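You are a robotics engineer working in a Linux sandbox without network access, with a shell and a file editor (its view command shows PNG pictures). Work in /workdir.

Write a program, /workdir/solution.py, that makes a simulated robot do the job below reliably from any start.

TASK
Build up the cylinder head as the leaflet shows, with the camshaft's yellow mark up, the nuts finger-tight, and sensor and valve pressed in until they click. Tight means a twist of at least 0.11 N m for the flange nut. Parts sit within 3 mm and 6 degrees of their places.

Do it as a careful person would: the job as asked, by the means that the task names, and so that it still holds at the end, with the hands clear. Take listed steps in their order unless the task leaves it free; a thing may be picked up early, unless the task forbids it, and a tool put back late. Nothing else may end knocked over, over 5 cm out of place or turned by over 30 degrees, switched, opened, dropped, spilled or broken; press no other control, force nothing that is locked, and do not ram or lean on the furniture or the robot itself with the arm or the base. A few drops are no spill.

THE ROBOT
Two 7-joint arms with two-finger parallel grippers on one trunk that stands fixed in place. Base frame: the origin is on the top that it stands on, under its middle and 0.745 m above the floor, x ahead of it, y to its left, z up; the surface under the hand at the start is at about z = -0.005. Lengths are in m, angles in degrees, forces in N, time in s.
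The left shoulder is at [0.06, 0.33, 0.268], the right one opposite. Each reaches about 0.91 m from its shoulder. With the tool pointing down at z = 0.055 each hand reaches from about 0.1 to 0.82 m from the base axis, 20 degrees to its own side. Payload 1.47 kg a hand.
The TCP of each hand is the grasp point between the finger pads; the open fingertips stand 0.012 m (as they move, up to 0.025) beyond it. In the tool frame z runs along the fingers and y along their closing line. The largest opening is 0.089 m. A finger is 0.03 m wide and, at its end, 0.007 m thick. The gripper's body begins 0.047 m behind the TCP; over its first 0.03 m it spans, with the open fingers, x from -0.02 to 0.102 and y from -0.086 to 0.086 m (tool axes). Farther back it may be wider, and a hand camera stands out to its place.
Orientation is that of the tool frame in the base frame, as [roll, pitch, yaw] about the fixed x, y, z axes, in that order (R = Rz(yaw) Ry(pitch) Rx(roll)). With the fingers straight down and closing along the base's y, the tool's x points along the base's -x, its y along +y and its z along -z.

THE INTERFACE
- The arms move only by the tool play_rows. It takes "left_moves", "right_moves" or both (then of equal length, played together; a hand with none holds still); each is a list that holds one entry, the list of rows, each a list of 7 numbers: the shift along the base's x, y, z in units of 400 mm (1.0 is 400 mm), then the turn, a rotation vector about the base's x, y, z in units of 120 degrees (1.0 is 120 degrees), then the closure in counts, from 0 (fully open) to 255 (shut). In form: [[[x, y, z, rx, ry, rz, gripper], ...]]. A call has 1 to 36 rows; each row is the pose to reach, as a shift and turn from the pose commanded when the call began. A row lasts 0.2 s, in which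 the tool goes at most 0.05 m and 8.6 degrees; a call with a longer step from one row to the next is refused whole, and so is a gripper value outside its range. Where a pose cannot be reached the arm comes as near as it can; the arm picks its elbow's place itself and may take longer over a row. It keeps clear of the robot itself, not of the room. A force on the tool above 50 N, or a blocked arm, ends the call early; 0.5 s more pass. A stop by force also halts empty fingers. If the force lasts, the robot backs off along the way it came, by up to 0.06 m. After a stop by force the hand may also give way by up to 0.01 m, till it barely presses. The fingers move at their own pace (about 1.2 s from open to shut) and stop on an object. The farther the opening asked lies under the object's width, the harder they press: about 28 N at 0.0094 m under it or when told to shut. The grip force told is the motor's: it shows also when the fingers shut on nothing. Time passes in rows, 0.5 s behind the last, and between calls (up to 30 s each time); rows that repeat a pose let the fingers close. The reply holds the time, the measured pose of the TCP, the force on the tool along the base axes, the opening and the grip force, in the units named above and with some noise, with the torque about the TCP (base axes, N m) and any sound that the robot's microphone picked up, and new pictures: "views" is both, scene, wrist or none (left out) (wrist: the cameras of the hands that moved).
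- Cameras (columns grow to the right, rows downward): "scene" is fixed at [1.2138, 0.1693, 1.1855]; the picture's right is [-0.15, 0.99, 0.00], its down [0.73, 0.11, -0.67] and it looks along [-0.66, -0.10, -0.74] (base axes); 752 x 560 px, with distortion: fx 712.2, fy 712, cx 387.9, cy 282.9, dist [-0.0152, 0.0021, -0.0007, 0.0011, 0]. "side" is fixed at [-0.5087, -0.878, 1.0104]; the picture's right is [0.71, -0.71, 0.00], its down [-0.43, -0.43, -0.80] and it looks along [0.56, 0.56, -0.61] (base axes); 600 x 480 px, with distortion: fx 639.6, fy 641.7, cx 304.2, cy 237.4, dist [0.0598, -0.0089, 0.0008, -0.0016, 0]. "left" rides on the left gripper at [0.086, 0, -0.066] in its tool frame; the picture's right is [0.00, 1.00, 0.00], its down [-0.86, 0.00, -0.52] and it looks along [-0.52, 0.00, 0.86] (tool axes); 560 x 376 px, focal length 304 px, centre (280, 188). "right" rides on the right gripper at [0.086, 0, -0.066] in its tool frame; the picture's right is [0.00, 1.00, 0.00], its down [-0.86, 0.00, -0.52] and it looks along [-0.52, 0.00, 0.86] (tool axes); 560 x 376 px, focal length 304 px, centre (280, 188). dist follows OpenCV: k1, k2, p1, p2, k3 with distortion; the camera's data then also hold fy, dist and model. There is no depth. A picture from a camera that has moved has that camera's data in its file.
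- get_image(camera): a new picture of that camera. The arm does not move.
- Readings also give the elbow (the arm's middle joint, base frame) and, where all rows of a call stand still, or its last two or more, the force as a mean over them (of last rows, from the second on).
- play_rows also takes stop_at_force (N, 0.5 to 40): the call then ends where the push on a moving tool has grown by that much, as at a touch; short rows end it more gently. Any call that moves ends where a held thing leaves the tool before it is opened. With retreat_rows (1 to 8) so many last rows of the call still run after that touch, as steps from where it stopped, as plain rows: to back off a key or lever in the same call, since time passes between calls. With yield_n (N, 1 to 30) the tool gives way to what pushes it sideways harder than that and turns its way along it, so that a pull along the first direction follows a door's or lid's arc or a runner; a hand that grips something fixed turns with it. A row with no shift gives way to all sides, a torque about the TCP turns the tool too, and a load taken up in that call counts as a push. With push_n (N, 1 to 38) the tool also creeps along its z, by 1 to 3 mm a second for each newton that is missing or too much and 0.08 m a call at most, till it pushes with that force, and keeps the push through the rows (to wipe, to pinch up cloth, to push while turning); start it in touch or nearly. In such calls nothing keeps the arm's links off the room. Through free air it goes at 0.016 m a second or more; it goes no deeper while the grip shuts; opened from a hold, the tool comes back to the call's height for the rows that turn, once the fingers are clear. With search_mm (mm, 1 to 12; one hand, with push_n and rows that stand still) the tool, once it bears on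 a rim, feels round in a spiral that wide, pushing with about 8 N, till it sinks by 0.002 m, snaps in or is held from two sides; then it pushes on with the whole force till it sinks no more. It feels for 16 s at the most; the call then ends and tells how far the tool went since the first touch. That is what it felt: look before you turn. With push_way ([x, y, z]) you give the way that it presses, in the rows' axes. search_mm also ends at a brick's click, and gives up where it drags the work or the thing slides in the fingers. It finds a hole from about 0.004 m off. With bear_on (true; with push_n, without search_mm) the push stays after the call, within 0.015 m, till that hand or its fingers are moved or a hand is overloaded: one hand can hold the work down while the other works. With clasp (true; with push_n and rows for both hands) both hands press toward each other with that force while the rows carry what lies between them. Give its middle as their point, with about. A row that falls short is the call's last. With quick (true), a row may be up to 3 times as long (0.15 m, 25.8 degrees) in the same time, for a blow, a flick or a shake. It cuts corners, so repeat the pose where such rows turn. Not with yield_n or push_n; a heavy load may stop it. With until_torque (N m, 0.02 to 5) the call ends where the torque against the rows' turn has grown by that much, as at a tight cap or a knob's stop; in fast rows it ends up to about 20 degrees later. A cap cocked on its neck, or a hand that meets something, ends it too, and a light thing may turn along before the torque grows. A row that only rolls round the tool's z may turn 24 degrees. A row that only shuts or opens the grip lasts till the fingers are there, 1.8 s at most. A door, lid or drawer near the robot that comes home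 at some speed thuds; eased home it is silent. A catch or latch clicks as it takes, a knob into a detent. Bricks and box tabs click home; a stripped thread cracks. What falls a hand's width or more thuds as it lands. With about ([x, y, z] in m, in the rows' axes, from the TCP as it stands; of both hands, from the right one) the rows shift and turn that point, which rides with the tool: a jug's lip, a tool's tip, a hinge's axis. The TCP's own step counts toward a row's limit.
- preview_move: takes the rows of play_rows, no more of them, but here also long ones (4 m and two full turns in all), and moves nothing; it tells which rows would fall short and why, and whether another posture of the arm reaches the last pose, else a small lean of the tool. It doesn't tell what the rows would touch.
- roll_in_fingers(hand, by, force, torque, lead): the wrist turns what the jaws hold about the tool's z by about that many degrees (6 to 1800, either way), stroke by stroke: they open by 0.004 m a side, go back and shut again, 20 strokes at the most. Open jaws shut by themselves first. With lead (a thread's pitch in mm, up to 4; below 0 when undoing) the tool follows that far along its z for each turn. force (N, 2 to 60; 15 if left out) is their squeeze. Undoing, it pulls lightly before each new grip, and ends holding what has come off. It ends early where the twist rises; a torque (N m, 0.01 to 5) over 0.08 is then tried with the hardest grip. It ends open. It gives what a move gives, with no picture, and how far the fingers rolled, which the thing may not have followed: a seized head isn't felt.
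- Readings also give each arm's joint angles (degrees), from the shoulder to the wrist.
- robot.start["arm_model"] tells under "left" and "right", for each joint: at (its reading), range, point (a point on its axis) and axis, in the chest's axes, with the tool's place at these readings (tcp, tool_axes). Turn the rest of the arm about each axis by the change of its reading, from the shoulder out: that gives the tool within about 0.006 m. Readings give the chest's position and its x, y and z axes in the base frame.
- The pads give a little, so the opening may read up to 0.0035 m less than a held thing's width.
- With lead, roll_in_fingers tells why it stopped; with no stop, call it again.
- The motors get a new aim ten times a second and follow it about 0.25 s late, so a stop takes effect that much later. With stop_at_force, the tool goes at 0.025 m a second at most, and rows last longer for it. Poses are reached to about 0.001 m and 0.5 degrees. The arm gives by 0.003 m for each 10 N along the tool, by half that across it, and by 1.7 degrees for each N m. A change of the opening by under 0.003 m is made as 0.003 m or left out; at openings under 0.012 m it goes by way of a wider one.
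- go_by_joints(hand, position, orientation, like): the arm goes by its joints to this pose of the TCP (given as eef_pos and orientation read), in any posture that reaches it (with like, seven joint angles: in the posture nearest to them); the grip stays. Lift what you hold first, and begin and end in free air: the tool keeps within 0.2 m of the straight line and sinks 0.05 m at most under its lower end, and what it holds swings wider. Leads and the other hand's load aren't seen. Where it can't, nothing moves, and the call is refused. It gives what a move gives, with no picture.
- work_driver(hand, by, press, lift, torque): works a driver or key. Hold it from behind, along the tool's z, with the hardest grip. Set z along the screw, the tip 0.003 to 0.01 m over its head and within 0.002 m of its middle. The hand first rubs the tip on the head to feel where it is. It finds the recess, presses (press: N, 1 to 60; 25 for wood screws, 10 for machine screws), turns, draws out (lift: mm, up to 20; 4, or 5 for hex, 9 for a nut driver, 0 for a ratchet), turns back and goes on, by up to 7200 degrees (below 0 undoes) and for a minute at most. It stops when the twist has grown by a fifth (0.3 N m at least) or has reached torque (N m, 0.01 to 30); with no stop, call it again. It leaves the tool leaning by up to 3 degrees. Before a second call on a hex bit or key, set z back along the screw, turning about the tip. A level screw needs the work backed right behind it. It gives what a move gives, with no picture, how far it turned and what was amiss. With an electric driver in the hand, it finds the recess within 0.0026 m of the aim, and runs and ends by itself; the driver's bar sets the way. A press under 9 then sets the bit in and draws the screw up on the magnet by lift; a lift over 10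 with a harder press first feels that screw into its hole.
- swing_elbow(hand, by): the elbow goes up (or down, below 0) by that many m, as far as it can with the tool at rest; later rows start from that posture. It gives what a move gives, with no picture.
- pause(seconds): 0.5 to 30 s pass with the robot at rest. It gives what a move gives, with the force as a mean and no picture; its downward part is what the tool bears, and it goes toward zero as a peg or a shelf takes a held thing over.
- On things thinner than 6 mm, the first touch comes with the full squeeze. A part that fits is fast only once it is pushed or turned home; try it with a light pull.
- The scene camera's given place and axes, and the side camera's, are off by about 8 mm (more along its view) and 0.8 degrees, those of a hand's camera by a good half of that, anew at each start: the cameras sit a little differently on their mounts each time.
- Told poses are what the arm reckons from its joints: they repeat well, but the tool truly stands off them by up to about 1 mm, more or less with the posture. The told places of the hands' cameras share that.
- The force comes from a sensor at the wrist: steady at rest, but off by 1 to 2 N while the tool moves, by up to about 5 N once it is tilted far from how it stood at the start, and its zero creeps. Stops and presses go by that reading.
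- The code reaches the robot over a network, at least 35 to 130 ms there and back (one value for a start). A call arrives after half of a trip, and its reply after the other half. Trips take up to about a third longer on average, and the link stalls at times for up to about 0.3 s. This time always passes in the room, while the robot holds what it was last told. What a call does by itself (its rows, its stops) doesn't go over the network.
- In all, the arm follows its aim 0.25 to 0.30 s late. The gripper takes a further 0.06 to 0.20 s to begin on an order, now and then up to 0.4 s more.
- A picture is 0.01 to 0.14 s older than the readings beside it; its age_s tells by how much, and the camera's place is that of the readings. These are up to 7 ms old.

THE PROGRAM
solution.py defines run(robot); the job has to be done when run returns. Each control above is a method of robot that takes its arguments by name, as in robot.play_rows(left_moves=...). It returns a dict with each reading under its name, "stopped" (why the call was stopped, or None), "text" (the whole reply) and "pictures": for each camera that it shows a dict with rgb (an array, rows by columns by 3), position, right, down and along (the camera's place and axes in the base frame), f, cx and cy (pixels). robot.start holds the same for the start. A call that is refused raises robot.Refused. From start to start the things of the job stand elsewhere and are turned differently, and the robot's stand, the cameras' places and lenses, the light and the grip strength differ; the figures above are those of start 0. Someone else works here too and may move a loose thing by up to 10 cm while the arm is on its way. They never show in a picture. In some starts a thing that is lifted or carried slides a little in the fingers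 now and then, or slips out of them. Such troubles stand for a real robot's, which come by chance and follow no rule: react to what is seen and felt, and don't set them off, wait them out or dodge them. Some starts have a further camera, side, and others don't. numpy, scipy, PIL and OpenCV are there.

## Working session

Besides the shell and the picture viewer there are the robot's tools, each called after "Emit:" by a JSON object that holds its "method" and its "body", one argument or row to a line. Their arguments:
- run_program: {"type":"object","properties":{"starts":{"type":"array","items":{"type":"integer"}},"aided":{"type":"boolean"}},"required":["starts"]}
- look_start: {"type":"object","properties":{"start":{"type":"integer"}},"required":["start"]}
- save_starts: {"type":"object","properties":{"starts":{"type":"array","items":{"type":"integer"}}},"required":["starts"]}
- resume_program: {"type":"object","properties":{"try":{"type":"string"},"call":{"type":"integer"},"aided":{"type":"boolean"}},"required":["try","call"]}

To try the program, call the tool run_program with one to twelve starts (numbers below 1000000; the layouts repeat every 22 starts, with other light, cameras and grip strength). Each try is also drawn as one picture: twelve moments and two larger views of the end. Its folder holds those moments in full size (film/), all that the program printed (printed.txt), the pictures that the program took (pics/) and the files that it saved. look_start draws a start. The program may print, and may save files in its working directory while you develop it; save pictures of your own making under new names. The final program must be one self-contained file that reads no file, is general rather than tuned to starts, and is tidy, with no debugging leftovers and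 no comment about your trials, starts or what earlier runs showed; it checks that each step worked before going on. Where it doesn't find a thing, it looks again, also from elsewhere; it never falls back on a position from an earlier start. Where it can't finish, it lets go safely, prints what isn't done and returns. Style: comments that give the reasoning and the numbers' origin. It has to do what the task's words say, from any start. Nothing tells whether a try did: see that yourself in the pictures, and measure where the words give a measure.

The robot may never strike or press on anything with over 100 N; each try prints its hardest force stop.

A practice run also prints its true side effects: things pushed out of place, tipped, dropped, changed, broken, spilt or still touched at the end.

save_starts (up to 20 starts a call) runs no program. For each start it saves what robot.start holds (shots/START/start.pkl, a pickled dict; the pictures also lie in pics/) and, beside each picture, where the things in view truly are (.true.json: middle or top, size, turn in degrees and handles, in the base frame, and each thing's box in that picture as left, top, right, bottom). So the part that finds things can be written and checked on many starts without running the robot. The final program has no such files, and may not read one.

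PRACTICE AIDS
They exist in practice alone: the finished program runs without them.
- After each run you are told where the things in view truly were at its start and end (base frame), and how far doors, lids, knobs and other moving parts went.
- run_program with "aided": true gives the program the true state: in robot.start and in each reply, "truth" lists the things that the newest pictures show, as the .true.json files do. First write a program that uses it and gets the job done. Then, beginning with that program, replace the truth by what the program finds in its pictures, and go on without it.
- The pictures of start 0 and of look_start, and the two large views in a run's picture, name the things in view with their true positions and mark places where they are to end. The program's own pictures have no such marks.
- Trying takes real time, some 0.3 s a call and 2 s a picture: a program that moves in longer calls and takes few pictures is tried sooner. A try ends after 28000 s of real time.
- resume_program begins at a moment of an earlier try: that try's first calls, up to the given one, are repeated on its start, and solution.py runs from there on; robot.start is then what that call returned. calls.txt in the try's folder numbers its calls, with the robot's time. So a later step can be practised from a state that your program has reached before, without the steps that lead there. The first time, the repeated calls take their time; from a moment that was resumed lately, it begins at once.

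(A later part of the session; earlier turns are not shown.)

```bash
cd /workdir; cat src/40_find.py src/45_parts.py
```

```text
# ---------------------------------------------------------------------------- reading the bench

def learn_colours(views, head):
    """Notes how each camera renders the bare bench and the colourless metal of the deck."""
    deck = placed(head.T, np.mgrid[-0.056:0.06:0.028, -0.15:0.151:0.01, 0:1].reshape(3, -1).T)
    bench = np.mgrid[0.14:0.6:0.02, -0.4:0.5:0.02, 0:1].reshape(3, -1).T
    for camera in {view.camera for view in views}:
        grey, green = (np.concatenate([
            view.sample(view.project(points)[None])[0][view.sees(points, [head, STAND])]
            for view in views if view.camera is camera]) for points in (deck, bench))
        # The brighter half of the deck may be burnt out to white.
        camera.grey = np.median(grey[grey[:, 0] <= np.median(grey[:, 0])], 0)
        camera.bench = np.median(green, 0)


def tints(colour):
    """From colours in which the bench is (0, 1, .) and grey (., 0, 0): how much each looks like
    bench, and how much like brass or wood, from 0 to 1.

    Both benches, green and blue, have more green than red. So have shiny sides that mirror
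    them; only top faces can be relied on to stand out.
    """
    light, green, red = np.moveaxis(colour, -1, 0)
    warm = np.clip((red - 0.2) / 0.2, 0, 1) * (green < 1)
    bench = np.clip((green - 0.35) / 0.3, 0, 1) * np.clip((0.7 - light) / 0.2, 0, 1)
    return bench * (1 - warm), warm


def balanced(view):
    grey, bench = view.camera.grey, view.camera.bench
    colour = (view.colour - np.float32(grey)) / np.float32([1, bench[1] - grey[1], 1])
    colour[view.burnt_out, 1] = 0
    green = abs(colour[..., 1] - 1) < 0.3
    colour[..., 0] -= np.median(colour[green, 0]) if green.mean() > 0.05 else bench[0] - grey[0]
    return colour


def see_through(view, fixtures):
    """The pixels that show open bench or a fixture, and so empty space in front of it."""
    colour = cv2.GaussianBlur(balanced(view), (0, 0), 1.0)
    bench, warm = tints(colour)
    # A green carton or a mirroring side is told from the bench by the sharp edge around it.
    slope = sum(cv2.Sobel(colour[..., :2], -1, *way)**2 for way in ((1, 0), (0, 1))) / 64
    smooth = (bench > 0.5) & (slope @ np.float32([1, 0.16]) < 0.04**2) & (colour[..., 1] < 1.9)
    _, labels = cv2.connectedComponents(np.uint8(smooth), connectivity=4)
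    area = np.bincount(labels.ravel())
    wide = (area > 1500) & (np.bincount(labels.ravel(), colour[..., 1].ravel()) < 1.5 * area)
    clear = (wide[labels] & smooth) | (view.outline(fixtures) & (warm < 0.5))
    # Specks of dirt and the seams along the fixtures are closed up.
    return ~grown(~grown(clear, 3), 3) & ~view.fingers


def carve(views, head, floor):
    """How high things stand on the bench, or may stand where no picture shows; and the bench's extent."""
    grid, fixtures = Grid(cell=2 * BENCH.cell), [Thing(HEAD_BULK, head.T), STAND]
    through = [np.uint8(see_through(view, fixtures)) * 255 for view in views]
    heights, rising = np.zeros(grid.shape, np.float32), True
    for height in np.r_[0.006:0.06:0.006, 0.06:0.305:0.012]:
        z, solid = floor + height, np.ones(grid.shape, bool)
        for view, clear in zip(views, through):
            if view.eye[2] > z + 0.02:
                solid &= (view.flatten(clear, grid, z) < 200) | view.shadow(fixtures, grid, z)
        # Up to 45 mm a top face may stand on sides that look like bench; higher up nothing floats.
        rising = solid & (rising | (height < 0.045))
        heights[rising] = height + 0.004
    heights = np.kron(heights, np.ones((2, 2), np.float32))
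    wide_open = grown(~grown(heights > 0, 15), 12)
    extent = BENCH.cover([BENCH.point(*np.nonzero(wide_open))])
    # No picture shows what is behind the columns, and the hands do not go there.
    unseen = Thing(Shape([(box(90, 700, -40), 0, 0)]), pose())
    known = grown(BENCH.cover(head.clouds() + FEET.clouds() + unseen.clouds()), 3)
    return heights * (extent & ~known), extent


class Mosaic:
    """The pictures merged on a level plane: what lies at that height comes out sharp."""

    def __init__(self, views, grid, z, fixtures):
        self.grid = grid
        total = np.zeros(grid.shape + (4,), np.float32)
        x, y = (np.float32(low + grid.cell * np.arange(n)) for low, n in zip(grid.low, grid.shape))
        for view in views:
            flat = view.flatten(np.dstack([balanced(view), np.float32(~view.fingers)]), grid, z)
            # Views from straight above count most: they show the least of the things' sides.
            aside = (x[:, None] - float(view.eye[0]))**2 + (y - float(view.eye[1]))**2
            weight = flat[..., 3] * cv2.blur(flat[..., 3], (15, 15))**6 / (0.02 + aside)**2
            flat[..., 3] = 1
            total += flat * (weight * ~view.shadow(fixtures, grid, z))[..., None]
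        self.colour = total[..., :3] / np.maximum(total[..., 3:], 1e-3)
        bench, self.warm = tints(self.colour)
        self.solid = (1 - bench) * (total[..., 3] > 1)
        self.edges = edge_field(self.colour * np.float32([1, 0.5, 1]), 0.08)

    def matches(self, thing):
        """For each cell, how well the thing's outline would match with its origin there."""
        reach = self.grid.cell * np.ceil(length(thing.shape.corners).max() / self.grid.cell + 3)
        fine = Grid([-reach - self.grid.cell / 3] * 2, [reach + self.grid.cell * 2 / 3] * 2,
                    self.grid.cell / 3)
        inside = cv2.resize(np.float32(fine.cover(thing.clouds())), None, fx=1 / 3, fy=1 / 3,
                            interpolation=cv2.INTER_AREA)
        outline = edge_field(inside[..., None], 0.5)
        edges = sum(cv2.filter2D(a, -1, b) for a, b in zip(self.edges, outline))
        tint = 0.5 + 0.5 * self.warm if thing.shape.brass else 1 - self.warm
        filled = cv2.filter2D(self.solid * tint, -1, inside / inside.sum())
        return np.float32(edges / np.hypot(*outline).sum() * filled)


def edge_field(image, soft):
    """Edge directions as doubled angles, so that it is the same which side is the darker."""
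    dx, dy = (cv2.Sobel(image, -1, *way).reshape(image.shape) / 8 for way in ((0, 1), (1, 0)))
    power = dot(dx, dx) + dot(dy, dy) + soft**2
    return (dot(dx, dx) - dot(dy, dy)) / power, 2 * dot(dx, dy) / power


def best_views(thing, views, fixtures, count=3):
    """The views that show most of a thing, from nearest by."""
    points = placed(thing.T, thing.shape.corners[::7])
    worth = {}
    for view in sorted(views, key=lambda view: length(view.eye - thing.at)):
        share = view.sees(points, fixtures).mean()
        if share:
            worth[view] = share**2 / length(view.eye - thing.at)
        if len(worth) > 2 * count:
            break
    return sorted(worth, key=worth.get, reverse=True)[:count]


def is_round(part):
    """Whether a part looks the same from all sides, as it stands."""
    return part.shape in (INLET, EXHAUST) and abs(part.T[2, 2]) > 0.9


def leeway(part, shift):
    """The twists within which a part that lies still is fitted."""
    axis, across = part.T[:3, 2], unit(np.cross(UP, part.T[:3, 2]))
    if part.shape is CAMSHAFT:
        return freedom(shift, shift, [(UP, 300 * shift), (across, 300 * shift), (axis, 12)])
    if part.shape in PLUGS and abs(axis[2]) > 0.05:
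        return freedom(shift, shift, [(UP, 10), (across, 18)])
    return freedom(shift, 0, [] if is_round(part) else [(UP, 30 if part.shape is NUT else 10)])


def recognise(part, views, others):
    """Fits a part anew, also turned in the ways that leave its outline much the same.

    Returns the share of its edges that the pictures bear out.
    """
    share = fit(part, views, leeway(part, 0.005), others)[0]
    if part.shape is CAMSHAFT:
        turns = [spin(UP, angle) for angle in range(0, 360, 24)]
    else:
        turns = [spin(X if abs(part.T[2, 2]) > 0.9 else unit(part.T[2, :3] * [1, 1, 0]), 180)]
    # A likeness has to be better by more than the scatter of the fits.
    best = share + 0.02
    for other in [Thing(part.shape, part.T @ T) for T in turns]:
        other_share = fit(other, views, leeway(other, 0.004), others)[0]
        if other_share > best:
            part.T, share, best = other.T, other_share, other_share
    return share


def guess_camshaft(views, grid, floor, fixtures):
    """Yields evidence and pose. It lies on its cradle with its axis 39 mm up, or tipped by the sprocket."""
    mosaic = Mosaic(views, grid, floor + 0.03, fixtures)
    yaws = range(0, 180, 2)
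    scores = np.array([mosaic.matches(Thing(CAMSHAFT, spin(UP, yaw) @ spin(X, 90))) for yaw in yaws])
    for (_, best, cell), flip, (height, pitch) in itertools.product(
            peaks(scores, 7)[:2], (0, 180), ((0.039, 0), (0.020, 2))):
        shaft = Thing(CAMSHAFT, pose([*grid.point(*cell), floor + height])
                      @ spin(UP, yaws[best] + flip) @ spin(X, 90 - pitch))
        yield fit(shaft, best_views(shaft, views, fixtures), leeway(shaft, 0.006), fixtures)[0], shaft


def guess_parts(wanted, views, grid, floor, fixtures, taken):
    """Yields evidence and pose for small parts on a level surface; wanted counts each kind."""
    low, high = (Mosaic(views, grid, floor + height, fixtures) for height in (0.011, 0.026))
    free = ~taken[BENCH.index(grid.point(*np.indices(grid.shape)))]
    for kind, rest in ((kind, rest) for kind in wanted for rest in kind.rests):
        on_end = abs(rest[2, 2]) > 0.9
        mosaic = high if on_end and kind is not NUT else low
        yaws = [0] if on_end and kind is not CAP else range(0, 180 if on_end else 360, 15)
        scores = free * np.array([mosaic.matches(Thing(kind, spin(UP, yaw) @ rest)) for yaw in yaws])
        usual = rest is kind.rests[0]
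        likely = peaks(scores, 9)[:18 if usual else 8 if wanted.total() < 4 else 4]
        for (match, best, cell), flip in itertools.product(likely, [0] if on_end else [0, 180]):
            part = Thing(kind, pose([*grid.point(*cell), floor]) @ spin(UP, yaws[best] + flip) @ rest)
            seen_in = best_views(part, views, fixtures)
            share, visible = fit(part, seen_in, leeway(part, 0.004), fixtures)
            # Any clutter bears out some 30 % of a shape's edges; long outlines prove more.
            size = visible / sum((1 / length(view.eye - part.at) for view in seen_in), 1e-9)
            if taken[BENCH.cover(part.clouds())].mean() < 0.4:
                yield (share - 0.3) * np.sqrt(size) * match * (1 if usual else 0.7), part
```

```bash
cd /workdir; cat src/50_move.py src/60_grasps.py
```

```text
# ---------------------------------------------------------------------------- moving a hand

# From this height over its goal, the hand has a last look and then goes straight down.
HOVER = 0.075


class Hand:
    """One arm with its gripper and camera. The load is what it holds, placed in the tool's frame."""

    def __init__(self, robot, side):
        self.robot, self.side, self.reply = robot, side, robot.start
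        self.arm, self.camera = Arm(robot.start, side), Camera()
        self.opening, self.load, self.other = self.gap, None, None
        # Only one arm works at a time; the other one reckons with this posture.
        self.resting = self.joints

    def reading(self, name):
        return np.array(self.reply[f'{self.side}_{name}'])

    @property
    def T(self):
        return pose(self.reading('eef_pos'),
                    Rot.from_euler('xyz', self.reading('orientation'), degrees=True).as_matrix())

    @property
    def gap(self):
        return float(self.reading('finger_gap'))

    @property
    def joints(self):
        return self.reading('joint angles')

    @property
    def held(self):
        return Thing(self.load.shape, self.T @ self.load.T)

    def holding(self, load):
        """A copy of the hand with another load, to plan with."""
        twin = copy.copy(self)
        twin.load = load
        return twin

    def call(self, control, **arguments):
        """Runs a control and returns why it stopped, if it did."""
        self.reply = getattr(self.robot, control)(**arguments)
        stopped = self.reply['stopped'] or ''
        if self.load and ('left the tool' in stopped or self.gap < 0.005):
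            part, self.load = self.held, None
            raise Lost(f'the {part.shape.name} slipped out of the fingers', part.at)
        return stopped

    def rows(self, T, step):
        """A straight move. It starts from the measured pose, so it mends what the last one missed."""
        here = self.T
        shift, swing = (T - here)[:3, 3], Rot.from_matrix((T @ inverse(here))[:3, :3]).as_rotvec(True)
        count = int(min(max(length(shift) / step, length(swing) / 7) + 1, 36))
        return {f'{self.side}_moves': [[
            np.r_[share * shift / 0.4, share * swing / 120, 255 * max(1 - self.opening / FULL_GAP, 0)]
            .tolist() for share in np.arange(1, count + 1) / count]]}

    def feel(self, T, step=0.005, **how):
        """Moves in a way that may meet something; returns why it stopped, if it did."""
        rows = self.rows(T, step)
        if length((T - self.T)[:3, 3]) > 0.02:
            short = re.findall(r'short by ([.\d]+) m and ([.\d]+)', self.robot.preview_move(**rows)['text'])
            if (np.array(short, float).reshape(-1, 2) > (0.003, 2)).any():
                raise Failed('the arm cannot go straight there')
        return self.call('play_rows', **rows, **how)

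    def move(self, T, step=0.03):
        if self.feel(T, step):
            raise Failed('the hand met something')

    def lower(self, T, step):
        """Goes down to a pose, or until it touches; returns how far above the pose it is then."""
        self.feel(T, step, stop_at_force=5)
        return (self.T - T)[2, 3]

    def press(self, force, depth):
        """Presses down up to a force, by some depth at most; returns whether it heard a click.

        The arm gives 0.3 to 0.8 mm for each newton, so a step of 1.2 mm adds 4 N at most. Under
        the load it also bends sideways, which would jam a plug, so each step yields to that.
        """
        unloaded, start = self.reading('ft_force'), self.T
        asked = push = gone = np.zeros(3)
        for _ in range(int((depth + force * 0.8 * MM) / 0.0012) + 1):
            step = np.r_[push[:2] * 0.2 * MM, -0.0012]
            self.feel(pose(step) @ self.T)
            asked, gone = asked + step, (self.T - start)[:3, 3]
            push, clicked = self.reading('ft_force') - unloaded, self.heard('snap|click')
            if clicked or push[2] > force or -gone[2] > depth:
                break
        self.feel(pose(gone - asked) @ self.T)
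        return clicked

    def heard(self, sounds):
        return bool(re.search(f'heard:.*({sounds})', self.reply['text']))

    def open(self, gap):
        self.load, self.opening = None, gap
        self.feel(self.T)

    def look(self):
        # A row that stands still lets the arm settle first: pictures are older than readings.
        self.feel(self.T, views='wrist')
        return View(self.reply['pictures'][self.side], self.camera, self.T, self.gap)

    def swept_by_load(self):
        """Points on the load. The camshaft can pivot in the jaws until it meets the gripper, at 35 degrees."""
        if not self.load:
            return np.zeros((0, 3))
        sag = 35 * np.sign(self.load.T[0, 2]) * (self.load.shape is CAMSHAFT)
        return np.concatenate([placed(spin(Y, angle) @ self.load.T, self.load.shape.corners[::7])
                               for angle in {0, sag}])

    def clearance(self, tools, room):
        points = np.r_[skin(round(self.gap, 2), 0.012), self.swept_by_load()]
        return room.clearance(placed(tools, points)).min(-1)

    def slack(self, postures, room):
        """How much nearer the arm might come to anything, in each posture.

        The controller keeps an arm up to 28 mm from itself and the trunk, as they are modelled
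        here, and up to 42 mm from the other arm.
        """
        arm, other = self.arm, (self.other.arm.balls(self.other.resting), self.other.arm.radii)
        balls, outer = arm.balls(postures), arm.link > 2
        shoulder = balls[:, arm.link < 2], arm.radii[arm.link < 2]
        carried = placed(arm.tool(postures), self.swept_by_load())
        gaps = [(room.clearance(balls) - arm.radii - 0.012)[:, outer & (arm.link < 6)]]
        for own, body, margin in ((outer, TRUNK, 0.028), (outer, other, 0.042), (arm.link > 4, shoulder, 0.028)):
            gaps += [distance_to(balls[:, own], *body) - arm.radii[own] - margin,
                     distance_to(carried, *body) - 0.012]
        return np.concatenate(gaps, 1).min(1)

    def posture(self, T, room, near=None):
        """The easiest clear posture for a pose, or the nearest to another, and its cost."""
        postures, best = self.arm.postures(T), (None, np.inf)
        cost = self.arm.strain(postures, T) if near is None else length(postures - near)
        for batch in np.split(cost.argsort(), range(4, len(cost), 40)):
            if not len(batch) or best[1] < cost[batch[0]]:
                break
            slack = self.slack(postures[batch], room)
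            total = np.where(slack > 0, cost[batch] + 3000 * np.maximum(0.015 - slack, 0), np.inf)
            if total.min() < best[1]:
                best = postures[batch[total.argmin()]], total.min()
        return best

    def stance(self, T, room):
        """The posture in free air from which the arm gets smoothly down to a pose, or None."""
        (below, cost), top = self.posture(T, room), self.free_air(raised(T, HOVER), room)
        for step in np.linspace(T, top, 2 + int((top - T)[2, 3] / 0.04))[1:]:
            above = self.posture(step, room, below)[0] if cost < 150 else None
            if above is None or self.arm.sweep(below, above) > 0.08:
                return None
            below = above
        return below

    def free_air(self, T, room):
        """The pose, raised until hand and load have 25 mm of room."""
        for height in np.arange(0, 0.6, 0.02):
            if self.clearance(raised(T, height), room) >= 0.025:
                return raised(T, height)
        raise Failed('there is no free air above the place')

    def travel(self, T, room, stance=None):
        """Goes straight up into free air, and from there by the joints to the free air over a pose."""
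        if stance is None:
            stance = self.posture(self.free_air(T, room), room)[0]
        if stance is None:
            raise Failed('the place is out of reach')
        if self.clearance(self.T, room) < 0.02:
            self.move(self.free_air(self.T, room), 0.02)
        self.swing(stance, room)

    def swing(self, goal, room):
        """Takes the shortest clear chain of joint moves through postures high over the bench."""
        ends = [self.joints, goal]
        steps = np.r_[np.outer((0.06, 0.13, 0.22, 0.32), UP), level(ring(0.12, corners=5), 0.05)]
        stations = [self.posture(pose(step) @ self.arm.tool(end), room, end)
                    for end in ends for step in steps]
        stations += [self.posture(self.outstretched(yaw, 0.36), room) for yaw in range(-120, 121, 30)]
        postures = np.array(ends + [posture for posture, cost in stations if cost < np.inf])
        # Each stop on the way costs as much as 25 degrees of travel.
        cost = length((postures[:, None] - postures) * [1, 2, 1, 1, 0.5, 0.5, 0.2]) + 25
        here = refusals = 0
        while here != 1:
            following = dijkstra(cost, indices=1, return_predecessors=True)[1]
            if following[here] < 0 or refusals > 3:
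                raise Failed('there is no clear way')
            a = here
            while a != 1 and self.way_is_clear(postures[a], postures[following[a]], room):
                a = following[a]
            if a == 1 and self.go_by_joints(postures[following[here]]):
                here = following[here]
            else:
                a, refusals = (here, refusals + 1) if a == 1 else (a, refusals)
                cost[a, following[a]] = cost[following[a], a] = np.inf
                postures[here] = self.joints

    def outstretched(self, yaw, radius):
        """A pose high over the bench, in the direction yaw from the shoulder."""
        place = self.arm.shoulder + turn(UP, np.radians(yaw)) @ [radius, 0, 0.15]
        return pose(place) @ pointing_down(yaw)

    def way_is_clear(self, start, goal, room):
        """From a tight spot, any way will do on which it gets no tighter."""
        postures = np.linspace(start, goal, 3 + int(abs(goal - start).max() / 2))
        return all(spare.min() > min(spare[0], 0) - MM for spare in (
            self.clearance(self.arm.tool(postures), room) - 0.015, self.slack(postures, room)))

    def go_by_joints(self, goal):
        """Turns all joints evenly to a posture; returns whether the controller went along.

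        On a wide or sagging arc, or a long move through odd postures, it may seek a posture and
        a way of its own, blind to the room. Such moves are cut into pieces.
        """
        def in_one_piece(postures, points):
            bulge = length(points - np.linspace(points[0], points[-1], len(points))).max()
            odd = postures[:, 5].min() < 25 or abs(postures[:, 4]).max() > 70
            return (bulge < 0.17 and points[:, 2].min() > points[[0, -1], 2].min() - 0.035
                    and not (odd and np.ptp(postures, axis=0).max() > 22))

        postures, most = np.linspace(self.joints, goal, 33), 32
        while len(postures) > 1 and most:
            tools = self.arm.tool(postures[:most + 1])
            end = max((k for k in range(1, len(tools))
                       if in_one_piece(postures[:k + 1], tools[:k + 1, :3, 3])), default=1)
            try:
                stopped = self.call(
                    'go_by_joints', hand=self.side, position=tools[end, :3, 3].tolist(),
                    orientation=Rot.from_matrix(tools[end, :3, :3]).as_euler('xyz', True).tolist(),
                    like=postures[end].tolist())
            except self.robot.Refused:
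                most = end // 2
                continue
            if stopped or abs(self.joints - postures[end]).max() > 60:
                raise Failed('the arm did not get where it was sent')
            postures = postures[end:]
        return len(postures) == 1


# ---------------------------------------------------------------------------- ways to hold a part

# A tool pose that is on offer, how wide the jaws are open there, and what speaks against it.
# Costs are on the scale of Arm.strain. The width is that of the part between the jaws.
Option = namedtuple('Option', 'T opening cost width', defaults=(0, 0))


def openings(T, width, cost):
    return [Option(T, width + spare, cost + more, width) for spare, more in ((0.012, 0), (0.007, 30))]


def grasps(point, width, yaw, tilt, below, cost, aside=0.0, roll=0):
    """Options with a point between the pads and the fingers' lowest corner so far below it."""
    sine, cosine = np.sin(np.radians(abs(tilt))), np.cos(np.radians(tilt))
    # A tilted finger holds by its corner, unless its middle reaches 5 mm past the point.
    inset = np.clip((below - 0.005 * cosine) / (sine + 1e-9), below / (sine + cosine), 0.0155)
    inside = (aside - np.sign(tilt) * (0.0155 - inset), 0,
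              fingertip(width) - (below - inset * sine) / cosine)
    return openings(pose(point) @ pointing_down(yaw, tilt, roll) @ inverse(pose(inside)), width, cost)


def jaw_yaws(part, spans):
    """The tool yaws at which the jaws close along one of the level spans, each with its width."""
    spans = [(part.T[:3, :3] @ direction, width) for direction, width in spans]
    return [(heading(direction) + side, width)
            for direction, width in spans for side in (90, -90) if abs(direction[2]) < 0.2]


def lies_right(part):
    if part.shape is CAMSHAFT:
        return abs(mark_angle(part)) < 15
    return abs(part.T[2, 2] - part.shape.rests[0][2, 2]) < 0.2


def mark_angle(shaft):
    return np.degrees(angle_about(shaft.T[:3, 2], UP, shaft.T[:3, 1]))


def fitting_grasps(part):
    """The ways to take a part that leave it free to go into its place."""
    kind, found = part.shape, []
    if kind is CAMSHAFT:
        # The pads bear on the lobes at 30 and 65 mm, since on a single lobe the shaft would
        # pivot. The two are equally wide only when the fingers point along the mark.
        for side, tilt in itertools.product((1, -1), (0, 8, -8)):
            found += grasps(placed(part.T, 0.047 * UP), 0.031, heading(side * part.T[:3, 2]), tilt,
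                            0.014, 4 * abs(tilt), roll=side * mark_angle(part))
    elif kind in PLUGS:
        # Taken at 45 degrees as it lies, it is held at 45 degrees when upright. The grip is
        # toward the connector, so that the fingers' other corner stays short of the boss.
        width, back = kind.spans[0][1], 0.003 if kind is SENSOR else 0.007
        for tilt in (45, 35, 55):
            found += grasps(placed(part.T, back * UP), width, heading(-part.T[:3, 2]), tilt,
                            width / 2 - 0.0025, 3 * abs(tilt - 45))
    elif kind is NUT and lies_right(part):
        for yaw, width in jaw_yaws(part, kind.spans[:3]):
            found += grasps(part.at, width, yaw, 0, 0.0025, 0)
    elif lies_right(part):
        # A seated tappet stands 11.5 mm proud of its bore, so only the top 10 mm are held.
        spans = kind.spans[:1] if kind is CAP else kind.spans
        for (yaw, width), aside in itertools.product(jaw_yaws(part, spans), (0, 0.006, -0.006)):
            found += grasps(part.at + 0.010 * UP, width, yaw, 0, 0.007, 40 * bool(aside), aside)
    return found


def handling_grasps(part, wall, chance):
    """The ways to take a part just to lay it down again. Beside a wall the jaws must close along it."""
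    if part.shape is CAMSHAFT:
        # The middle journal is round, and near enough to the centre of gravity at 19 mm.
        return [grasp for side in (1, -1) for tilt in (0, 8, -8) for roll in range(-40, 41, 10)
                for grasp in grasps(placed(part.T, 0.004 * UP), 0.0228, heading(side * part.T[:3, 2]),
                                    tilt, 0.010, 3 * abs(tilt) + abs(roll), roll=roll)]
    surface, found = placed(part.T, part.shape.surface), []
    foot = np.r_[surface[:, :2].mean(0), surface[:, 2].min()]
    yaws = [wall + 15 * k for k in range(24)]
    yaws += [yaw for yaw, _ in jaw_yaws(part, part.shape.spans) if not is_round(part)]
    tilts = (0, 8, -8, 14, -14, 20, -20, 30, -30, 42, -42, 53, -53, 64)
    for yaw, tilt, aside, height in itertools.product(yaws, tilts, range(-21, 22, 3), (2, 8)):
        # In a tight corner the only grasp may lie between these steps.
        tilt, aside = (tilt, aside) + chance.uniform(-1, 1, 2) * (3, 1.5) * bool(tilt)
        corner = 15.5 * np.sin(np.radians(abs(tilt)))
        tips = (pose(foot) @ spin(UP, yaw) @ pose(np.array([aside, 0, height + corner]) * MM)
                @ pointing_down(0, tilt))
        found += pinch(part, tips, abs(tilt))
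    return found


def pinch(part, tips, cost):
    """Options with the middle of the fingers' ends at a pose, if the part can be held that way."""
    def depth(points):
        return np.minimum(0.0155 - abs(points[..., 0]), -points[..., 2])

    inside = inverse(tips) @ part.T
    surface = placed(inside, part.shape.surface)
    between, firmly = (surface[depth(surface) > margin] for margin in (0, 0.002))
    # The pads must bear with their faces: their edges would squeeze the part out.
    if len(firmly) < 6 or np.ptp(between[:, 1]) > np.ptp(firmly[:, 1]) + 0.3 * MM:
        return []
    a, b = (firmly[abs(firmly[:, 1] - end(firmly[:, 1])) < 0.3 * MM].mean(0) for end in (np.min, np.max))
    width, skew = (b - a)[1], length((b - a)[::2])
    if skew > 0.45 * width:
        return []
    cost += 150 * skew / width + 8000 * max(0.006 - depth(inside[:3, 3]), 0) + 40 * (width > 0.04)
    return openings(tips @ pose((0, (a + b)[1] / 2, -fingertip(width))), width, cost)


def ways_to_lie(part, tool, turn_over):
    """A part on the floor of its frame: as it lies now, or one turn of the wrist nearer to lying right."""
    rests, T = part.shape.rests, pose(R=part.T[:3, :3])
    if part.shape is CAMSHAFT:
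        off = mark_angle(part)
        return [raised(spin(X, 88) @ spin(UP, off - np.clip(off, -most, most) * turn_over), 0.020)
                for most in (40, 60)]
    if not turn_over:
        return [raised(T, -placed(T, part.shape.corners)[:, 2].min())]
    rest = rests[0] if part.T[2, 2] > -0.5 else rests[1]
    turns = (spin(tool[:3, 1], angle) @ T for angle in (-90, 90, -79, 79, -101, 101))
    lies = [raised(T, rest[2, 3]) for T in turns if abs(T[2, 2] - rest[2, 2]) < 0.01]
    return [T for T in lies if placed(T, part.shape.corners)[:, 2].min() > -0.002]
```

```bash
cd /workdir; cat src/70_job.py
```

```text
# ---------------------------------------------------------------------------- the job

# The leaflet's steps: each kind of part, and where its origin comes to lie in the head's frame.
LEAFLET = ([(INLET, (0, y, 12.5)) for y in INLET_BORES]
           + [(EXHAUST, (0, y, 12.5)) for y in EXHAUST_BORES]
           + [(CAMSHAFT, (0, 0, 41.5))]
           + [(CAP, (0, y, 55)) for y in BEARINGS]
           + [(NUT, (x, y, 74)) for x, y in STUDS]
           + [(VALVE, (*VALVE_BOSS, 29.1)), (SENSOR, (*SENSOR_BOSS, 35.3))])
# How far above its place a part meets the rim or stud, and how far it is at most once past it.
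ENTRY = {INLET: (14.5, 7), EXHAUST: (14.5, 7), CAMSHAFT: (15, 3.5), CAP: (36, 6), NUT: (10, 9.2),
         SENSOR: (17.4, 15), VALVE: (18, 15.5)}


class Job:
    """The bench as far as it is known, and the work on it."""

    def __init__(self, robot):
        left, right = self.hands = Hand(robot, 'left'), Hand(robot, 'right')
        left.other, right.other = right, left
        self.at_work = None
        self.head, self.seats, self.loose, self.fitted = None, [], [], []
        self.mistaken, self.barred, self.picked_at = [], [], None
        # Until the bench has been seen, anything up to the height of a bottle may stand anywhere.
        self.room = Room(0, np.full(BENCH.shape, 0.27))
        self.chance = np.random.default_rng(0)
        self.setbacks = 0

    # ---- what is where

    @property
    def floor(self):
        return self.head.at[2] - DECK * MM

    def things(self, without=None):
        return [thing for thing in (self.head, FEET, *self.loose, *self.fitted) if thing is not without]

    def map_room(self, without=None):
        """room has all that may be in the way; firm leaves out low clutter, whose outline is vague."""
        self.room = Room(self.floor, self.floor + self.clutter, self.things(without))
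        self.firm = Room(self.floor, self.floor + self.clutter * self.tall, self.things(without))

    def beware(self):
        """What has gone missing may lie on top of the head, and the camshaft may stick out from it."""
        over_head = Thing(Shape([(box(250, 350), 0, 125)]), self.head.T)
        self.room = Room(self.floor, self.floor + self.clutter, [*self.things(), over_head])

    def missing(self):
        return (Counter(seat.shape for seat in self.seats)
                - Counter(part.shape for part in self.loose + self.fitted))

    def use(self, hand):
        if self.at_work is hand.other:
            self.park(hand.other)
        self.at_work = hand

    def park(self, hand):
        """Pointing back over the aisle, an arm turns its shoulder's bulge away from the work."""
        hand.travel(hand.outstretched(155 * hand.arm.outward, 0.38), self.room)
        hand.resting, self.at_work = hand.joints, None

    def tour(self, hand, poses):
        """Pictures from those of the poses that the hand can get to."""
        self.use(hand)
        hand.open(0)
        views = []
        for T in poses:
            with contextlib.suppress(Failed):
                hand.travel(T, self.room)
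                views.append(hand.look())
        return views

    def overview(self, hand):
        """Round the arm's own foot, then straight down on its half of the bench."""
        side, foot = hand.arm.outward, hand.arm.shoulder * [1, 1, 0]
        spots = np.array([(12, 6, 0), (24, 8, 0), (58, 10, 0), (38, 33, 0), (62, 33, 0), (58, 56, 0),
                          (34, 56, 0)]) * [0.01, 0.01 * side, 0]
        return self.tour(hand, [looking_at(foot + placed(spin(UP, yaw), 0.09 * X), 0.47, yaw, 0)
                                for yaw in side * np.array([80, 15, -45])]
                         + [looking_at(spot, 0.46, heading(spot - foot), 31) for spot in spots])

    def round_the_head(self, hand):
        """Down along the head's walls, then at its deck from unlike angles, to calibrate on."""
        side = hand.arm.outward
        return self.tour(hand, [
            self.head.T @ looking_at((x, side * y, -0.01), 0.21, side * yaw, tilt)
            for x, y, yaw, tilt in ((0.06, 0.09, 0, 10), (0, 0.17, 80, 5), (-0.06, 0.09, -170, 10),
                                    (0, 0.09, -90, 0), (0, 0.09, -20, -15), (0, 0.09, 50, 55))])

    def survey(self):
        """Looks over the whole bench for the parts that are still to be fitted."""
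        views = [view for hand in self.hands for view in self.overview(hand)]
        first = self.head is None
        if first:
            head = find_head(views)
            if (calibrate(views, head, (0.014, 0.005, 0.003)) < 1).sum() < 20:
                raise Failed('the cylinder head was not found')
            self.head = head
            self.map_clutter(views)
        views += [view for hand in self.hands[::-1] for view in self.round_the_head(hand)]
        if first:
            calibrate(views, head, (0.004, 0.002))
            lying = spin(UP, 180) @ spin(X, 90)
            self.seats = [Thing(kind, head.T @ pose(np.multiply(place, MM))
                                @ (lying if kind is CAMSHAFT else pose())) for kind, place in LEAFLET]
        self.loose, self.mistaken = [], self.mistaken[:-1]
        self.map_clutter(views)
        self.spot_parts(views, (-0.04, -0.74), (0.78, 0.78))

    def map_clutter(self, views):
        learn_colours(views, self.head)
        self.clutter, self.bench = carve(views, self.head, self.floor)
        self.clutter[grown(BENCH.cover([c for part in self.fitted for c in part.clouds()]), 10)] = 0
        # Glossy things lose up to 10 mm of their outline to the bench that they mirror.
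        high = self.clutter * (self.clutter > 0.09)
        self.clutter = np.maximum(self.clutter, cv2.dilate(high, disc(4)))
        self.tall = grown(high > 0, 12)
        self.map_room()

    def spot_parts(self, views, low, high):
        """Adds to the loose parts those missing ones that the views show, the most evident first."""
        fixtures, wanted = [self.head, STAND, *self.fitted], self.missing()
        deck, *others = [cloud for thing in self.things() for cloud in thing.clouds()]
        deck, taken = BENCH.cover([deck]), BENCH.cover(others)
        levels = [(self.floor, deck | ~self.bench | (self.tall & (self.clutter > 0.045)))]
        guesses = []
        for z, off_level in levels + [(self.head.at[2], ~deck)] * (self.picked_at is not None):
            if wanted[CAMSHAFT]:
                guesses += [(100 * share, shaft) for share, shaft in
                            guess_camshaft(views, Grid(cell=0.003), z, fixtures) if share > 0.35]
            guesses += guess_parts(wanted, views, Grid(low, high), z, fixtures, taken | off_level)
        found = np.zeros(BENCH.shape, bool)
        for evidence, part in sorted(guesses, key=lambda guess: -guess[0]):
            cells = BENCH.cover(part.clouds())
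            if (evidence > 0.2 and self.missing()[part.shape] and found[cells].mean() < 0.25
                    and not any(part.is_like(other) for other in self.mistaken)):
                self.loose.append(part)
                found |= cells
        self.clutter[grown(found, 5) & (self.clutter < 0.09)] = 0
        self.map_room()

    def search(self, place):
        """Looks for a part that went missing near a place."""
        self.beware()
        hand = min(self.hands, key=lambda hand: length(hand.arm.shoulder - place))
        spots = place * [1, 1, 0] + level(ring(0.09, corners=4), 0)
        views = self.tour(hand, [looking_at(spot, 0.36, heading(spot - hand.arm.shoulder), 20)
                                 for spot in spots])
        self.spot_parts(views, place[:2] - 0.25, place[:2] + 0.25)

    # ---- choosing how to reach

    def crowding(self, option):
        """The cost of how near the hand comes to things; infinite where it would meet one."""
        shell = skin(round(option.opening, 3), 0.004)
        points = placed(option.T, shell)
        # Only the fingers may come really close.
        firm = self.firm.from_things(points) - 0.003 * (shell[:, 2] < -0.02)
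        barred = any(length((T - option.T)[:3, 3]) < 0.015 and abs(T[:, 1] @ option.T[:, 1]) > 0.93
                     for T in self.barred)
        if barred or firm.min() < 0.5 * MM or points[:, 2].min() < self.floor + 1.5 * MM:
            return np.inf
        return (3 * np.maximum(1 - firm / 0.006, 0)
                + np.maximum(1 - self.room.from_things(points) / 0.004, 0)).sum()

    def choices(self, options, hands, part=None, load=None):
        """Yields the hands and options that will do, best first, weighing no more than it must.

        The options take up a part, or bring a load, or are for the empty hand.
        After a setback, chance is mixed in, so that the same choice is not made over and over.
        """
        def costs(hand, option):
            far = max(length((option.T[:3, 3] - hand.arm.shoulder)[:2]) - 0.5, 0)
            yield (option.cost + 300 * far + 25 * (hand.other is self.at_work)
                   + self.chance.uniform(0, 40 * self.setbacks))
            yield self.crowding(option)
            hand = hand.holding(part.seen_from(option.T) if part else load)
            yield hand.posture(option.T, self.room)[1]
            yield np.inf if hand.stance(option.T, self.room) is None else 0

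        queue = [(0, number, costs(*choice), choice)
                 for number, choice in enumerate(itertools.product(hands, options))]
        while queue and queue[0][0] < np.inf:
            cost, number, rest, choice = heapq.heappop(queue)
            more = next(rest, None)
            if more is None:
                yield choice
            else:
                heapq.heappush(queue, (cost + more, number, rest, choice))

    def way_into(self, seat, hand, load, width):
        """The best tool pose that has a load in its seat, or None."""
        turns = np.arange(-180, 180, 180 if seat.shape is CAP else 15)
        tools = [seat.T @ spin(UP, angle) @ inverse(load.T) for angle in turns]
        # Where the hand cannot lean enough to get the mark up, it gets it as near as it can.
        options = [Option(T, width + 0.007, 20 * abs(angle) * (seat.shape is CAMSHAFT))
                   for T, angle in zip(tools, turns) if abs(T[2, 1]) < 0.75 and T[2, 2] < 0]
        return next((option.T for _, option in self.choices(options, [hand], load=load)), None)

    def way_to_fit(self, parts, seat):
        """A part, hand and grasp that get a part straight into the seat, or None."""
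        for part in parts:
            self.map_room(without=part)
            for hand, grasp in itertools.islice(self.choices(fitting_grasps(part), self.hands, part), 12):
                if self.way_into(seat, hand, part.seen_from(grasp.T), grasp.width) is not None:
                    return part, hand, grasp
        return None

    def free_spots(self, hand, seat):
        """Places on the bench with room around them, in easy reach and near the seat, best first."""
        spots = np.mgrid[0.19:0.6:0.04, -0.56:0.57:0.04, 0:1].reshape(3, -1).T + self.floor * UP
        spots = spots[~grown(~self.bench, 35)[BENCH.index(spots)]]
        own, other = (length((spots - each.arm.shoulder)[:, :2]) for each in (hand, hand.other))
        costs = (100 * length(spots - seat.at) - 3000 * self.room.from_things(spots)
                 + 200 * abs(own - 0.4) + 1000 * np.maximum(0.3 - np.minimum(own, other), 0))
        return spots[costs.argsort()]

    def ways_down(self, part, hand, grasp, seat, turn_over):
        """Yields tool poses that lay a part down on a free spot, once it is held by a grasp."""
        opening, load, tools = grasp.width + 0.012, part.seen_from(grasp.T), []
        held = placed(load.T, part.shape.corners[::5])
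        for lie in ways_to_lie(part, grasp.T, turn_over):
            T = lie @ inverse(load.T)
            # Where the fingers reach the bench first, the part falls the last few mm.
            fall = max(0.002 - placed(T, skin(round(opening, 3), 0.004))[:, 2].min(), 0)
            if fall < (0.012 if part.shape is NUT else 0.005):
                tools += [spin(UP, yaw) @ raised(T, fall) for yaw in range(0, 360, 30)]
        for spot in self.free_spots(hand, seat) if tools else ():
            options = [Option(T, opening) for T in pose(spot) @ np.array(tools)
                       if self.room.from_things(placed(T, held)).min() > 0.02
                       and self.bench[BENCH.index(placed(T, held))].all()
                       and distance_to(placed(T, held), *TRUNK).min() > 0.09]
            for _, option in itertools.islice(self.choices(options, [hand], load=load), 3):
                yield option.T

    # ---- handling

    def hover(self, hand, T):
        """Brings the hand over a pose, in the posture that it will need down there."""
        self.map_room()
        self.use(hand)
        if length((hand.T - T)[:2, 3]) > 0.003 or degrees_apart(hand.T, T) > 3:
            hand.travel(raised(T, HOVER), self.room, hand.stance(T, self.room))

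    def reach_down(self, hand, T):
        if hand.lower(T, 0.005) > 0.002:
            hand.move(raised(hand.T, HOVER))
            raise Failed('something is in the way of the hand')
        hand.move(T)

    def pick(self, part, hand, grasp):
        """Looks at a part from close by, grips it as it then lies, and lifts it."""
        hand.open(grasp.opening)
        self.hover(hand, grasp.T)
        self.reach_down(hand, raised(grasp.T, HOVER))
        grip = inverse(part.T) @ grasp.T
        if recognise(part, [hand.look()], self.things(part)) < 0.36:
            self.forget(part, f'the {part.shape.name} is not where it was seen')
        T = part.T @ grip
        self.map_room(without=part)
        if degrees_apart(T, grasp.T) > 45 or self.crowding(grasp._replace(T=T)) == np.inf:
            raise Failed(f'the {part.shape.name} lies otherwise than it seemed')
        hand.move(raised(T, HOVER))
        # Should the fingers come down on something, this grasp is not tried again.
        self.barred.append(T)
        self.reach_down(hand, T)
        self.barred.pop()
        hand.open(0)
        if part.shape is CAMSHAFT and grasp.width > 0.03:
            self.square_up(hand, T, part)
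        if not -0.003 < hand.gap - grasp.width < (0.002 if is_round(part) else 0.005):
            self.let_go(hand, grasp.opening)
            self.forget(part, f'the fingers did not meet the {part.shape.name} as expected')
        self.loose.remove(part)
        hand.load, self.picked_at = Thing(part.shape, inverse(grip)), hand.T
        hand.move(raised(hand.T, 0.04), 0.012)
        self.check_load(hand)

    def forget(self, part, why):
        self.loose.remove(part)
        self.mistaken.append(part)
        raise Lost(why, part.at)

    def square_up(self, hand, T, shaft):
        """Rolls the grip about the camshaft until both lobes bear.

        The jaws then close to 30.4 mm; each degree off, to either side, adds 0.18 mm.
        """
        angle, way = 0, 1
        for _ in range(5):
            gap = hand.gap
            if not 0.03055 < gap < 0.035:
                break
            angle += way * min((gap - 0.0303) / (0.18 * MM), 7)
            hand.open(0.038)
            hand.move(shaft.T @ spin(UP, angle) @ inverse(shaft.T) @ T)
            hand.open(0)
            way *= 1 if hand.gap < gap else -1

    def check_load(self, hand):
        """A slide of 3 mm is made up for by feel, and so is a turn that moves the ends by as much."""
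        part, (x, y, z) = hand.held, hand.T[:3, :3].T
        twists = np.r_[np.c_[[3 * x, y, 3 * z], np.zeros((3, 3))] * MM,
                       freedom(turns=[(y, 2 if part.shape is CAMSHAFT else 5)])]
        if fit(part, [hand.look()], twists)[0] < 0.33:
            raise Failed(f'the {part.shape.name} has shifted in the fingers')

    def let_go(self, hand, opening):
        hand.open(opening)
        hand.move(raised(hand.T, HOVER), 0.015)

    def lay_down(self, hand, T):
        self.hover(hand, T)
        hand.lower(raised(T, 0.006), 0.005)
        if hand.lower(T, 0.002) > 0.015:
            hand.move(raised(hand.T, HOVER))
            raise Failed('the place to lay the part down is not free')
        self.loose.insert(0, Thing(hand.load.shape, T @ hand.load.T))
        self.let_go(hand, hand.gap + 0.008)

    def shift(self, parts, seat):
        """Moves one of the parts to where it can be taken better, turning it over if need be."""
        for turn_over, part in itertools.product((True, False), parts):
            if turn_over and lies_right(part):
                continue
            self.map_room(without=part)
            options = handling_grasps(part, heading(self.head.T[:, 0]), self.chance)
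            for hand, grasp in self.choices(options, self.hands, part):
                best = None
                for T in itertools.islice(self.ways_down(part, hand, grasp, seat, turn_over), 24):
                    good = self.way_to_fit([Thing(part.shape, T @ inverse(grasp.T) @ part.T)], seat)
                    best = T if good or best is None else best
                    if good:
                        break
                if best is not None:
                    self.pick(part, hand, grasp)
                    return self.lay_down(hand, best)
        raise Failed(f'no {seat.shape.name} can be gripped')

    def fetch(self, seat):
        """Takes a part for the seat in hand, and returns that hand."""
        if not any(part.shape is seat.shape for part in self.loose):
            self.beware()
            self.survey()
        for _ in range(5):
            parts = [part for part in self.loose if part.shape is seat.shape]
            if not parts:
                raise Failed(f'no {seat.shape.name} was found')
            way = self.way_to_fit(parts, seat)
            if way:
                self.pick(*way)
                return way[1]
            self.shift(parts, seat)
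        raise Failed(f'the {seat.shape.name} would not lie as it must')

    # ---- fitting

    def bring(self, seat, hand):
        """Takes the load to its seat and lowers it past the rim or onto the stud."""
        T = self.way_into(seat, hand, hand.load, hand.gap)
        if T is None:
            raise Failed('the place cannot be reached with this grip')
        self.hover(hand, T)
        self.check_load(hand)
        rim, past = np.multiply(ENTRY[seat.shape], MM)
        self.reach_down(hand, raised(T, rim + 0.007))
        if hand.lower(raised(T, -0.002), 0.002) - 0.002 > past:
            felt = hand.feel(hand.T, push_n=7, search_mm=4, push_way=[0, 0, -1])
            # A nut sinks too little to tell by its height, but the stud's tip holds it all round.
            if (hand.T - T)[2, 3] > past + 0.002 * (seat.shape is NUT and 'two sides' in felt):
                hand.move(raised(hand.T, HOVER), 0.015)
                raise Failed(f'the {seat.shape.name} did not go in')
        return T

    def tighten(self, hand, T):
        hand.load, touched = None, hand.T
        for _ in range(5):
            # M8 has a lead of 1.25 mm; the torque is well over the 0.11 N m that is asked.
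            hand.call('roll_in_fingers', hand=hand.side, by=1000, lead=1.25, torque=0.2)
            tight = 'rose to the torque' in hand.reply['text']
            if tight or (hand.T - T)[2, 3] < -0.003:
                break
        # From the stud's tip to the cap it is 8 mm.
        seated = tight and (touched - hand.T)[2, 3] > 0.005
        self.let_go(hand, hand.gap)
        if not seated:
            raise Lost('the nut did not run down tight', T[:3, 3])

    def click_home(self, seat):
        """Presses on a plug's top with shut fingers: in the grip it would slide before it clicks."""
        top = seat.at + seat.shape.corners[:, 2].max() * UP
        options = [Option(pose(top) @ pointing_down(yaw, tilt) @ pose(-fingertip(0) * UP), 0, 9 * abs(tilt))
                   for yaw in range(0, 360, 15) for tilt in (0, 8, -8)]
        self.map_room(without=seat)
        hand, option = next(self.choices(options, self.hands), (None, None))
        if not hand:
            raise Failed(f'the top of the {seat.shape.name} cannot be reached')
        hand.open(0)
        self.hover(hand, option.T)
        self.reach_down(hand, raised(option.T, 0.020))
        hand.lower(raised(option.T, -0.005), 0.002)
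        # A push fit takes up to 35 N. Until it clicks, it stands 3 mm proud.
        clicked = hand.press(41, (hand.T - option.T)[2, 3] + 0.005)
        above = (hand.T - option.T)[2, 3]
        hand.move(raised(hand.T, HOVER))
        if above < -0.004:
            self.fitted.remove(seat)
            raise Lost(f'the {seat.shape.name} is not in its boss', seat.at)
        if not clicked and above > 0.0015:
            raise Failed(f'the {seat.shape.name} did not click')

    def check_camshaft(self, seat):
        """Looks at the sprocket's inner face, where the yellow mark runs from the shaft to the teeth."""
        poses = [self.head.T @ looking_at((0, 0.17, 0.05), 0.16, yaw, -5) for yaw in (-90, -60, -120)]
        views = next(filter(None, (self.tour(self.hands[0], [T]) for T in poses)), None)
        if not views:
            raise Failed('the yellow mark cannot be looked at')
        shaft, angles = Thing(CAMSHAFT, seat.T), np.arange(-60, 61)
        share = fit(shaft, views, freedom(0.005), self.things(seat))[0]
        face = placed(shaft.T @ spin(UP, angles), np.array([(0, r, 194) for r in range(19, 24)]) * MM)
        yellow = (views[0].sample(views[0].project(face)) - views[0].camera.grey)[..., 2].mean(1) > 0.5
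        off = np.median(angles[yellow]) if yellow.any() else 0
        if share < 0.36 or length(shaft.at - seat.at) > 0.003 or not yellow.any() or abs(off) > 5:
            self.fitted.remove(seat)
            self.loose.append(Thing(CAMSHAFT, shaft.T @ spin(UP, off)))
            raise Failed('the camshaft does not lie in its bearings with the mark up')

    def put_back(self):
        """Lays down what a failed attempt has left in a hand, so that it is gripped afresh."""
        for hand in self.hands:
            if hand.load:
                self.map_room()
                part, grasp = Thing(hand.load.shape, self.picked_at @ hand.load.T), self.picked_at
                spots = self.ways_down(part, hand, Option(grasp, 0, 0, hand.gap), part, False)
                unmoved = length((hand.T - grasp)[:2, 3]) < 0.003 and self.setbacks < 6
                self.lay_down(hand, grasp if unmoved else next(spots, grasp))

    def install(self, seat):
        self.put_back()
        if seat not in self.fitted:
            hand = self.fetch(seat)
            T = self.bring(seat, hand)
            if seat.shape is NUT:
                self.tighten(hand, T)
            else:
                # A plug stands by itself only once its sealing ring is in; the grip holds 25 N.
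                hand.press(*((24, (hand.T - T)[2, 3] - 0.003) if seat.shape in PLUGS else (2, 0.002)))
                self.let_go(hand, hand.gap + 0.007)
            self.fitted.append(seat)
            self.map_room()
        if seat.shape in PLUGS:
            self.click_home(seat)
        elif seat.shape is CAMSHAFT:
            self.check_camshaft(seat)

    def persist(self, step, *arguments, attempts=12):
        """Tries a step until it works; returns whether it did."""
        lost, self.barred = None, []
        for self.setbacks in range(attempts):
            try:
                if lost is not None:
                    self.search(lost)
                step(*arguments)
                return True
            except (Failed, self.hands[0].robot.Refused) as trouble:
                print(f'Setback: {trouble.args[0]}.')
                lost = trouble.args[1] if isinstance(trouble, Lost) else None
        return False

    def begin(self):
        for hand in self.hands:
            self.park(hand)
        self.survey()

    def finish(self):
        self.put_back()
        if self.at_work:
            self.park(self.at_work)


def run(robot):
    job, done = Job(robot), 0
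    if job.persist(job.begin, attempts=3):
        # A later step would cover up an earlier one, so the work ends at the first that fails.
        while done < len(LEAFLET) and job.persist(job.install, job.seats[done]):
            done += 1
    job.persist(job.finish)
    left = Counter(kind.name for kind, _ in LEAFLET[done:])
    print('Not done: ' + ', '.join(f'{count} x {name}' for name, count in left.items()) if left
          else 'The cylinder head is built up.')
```

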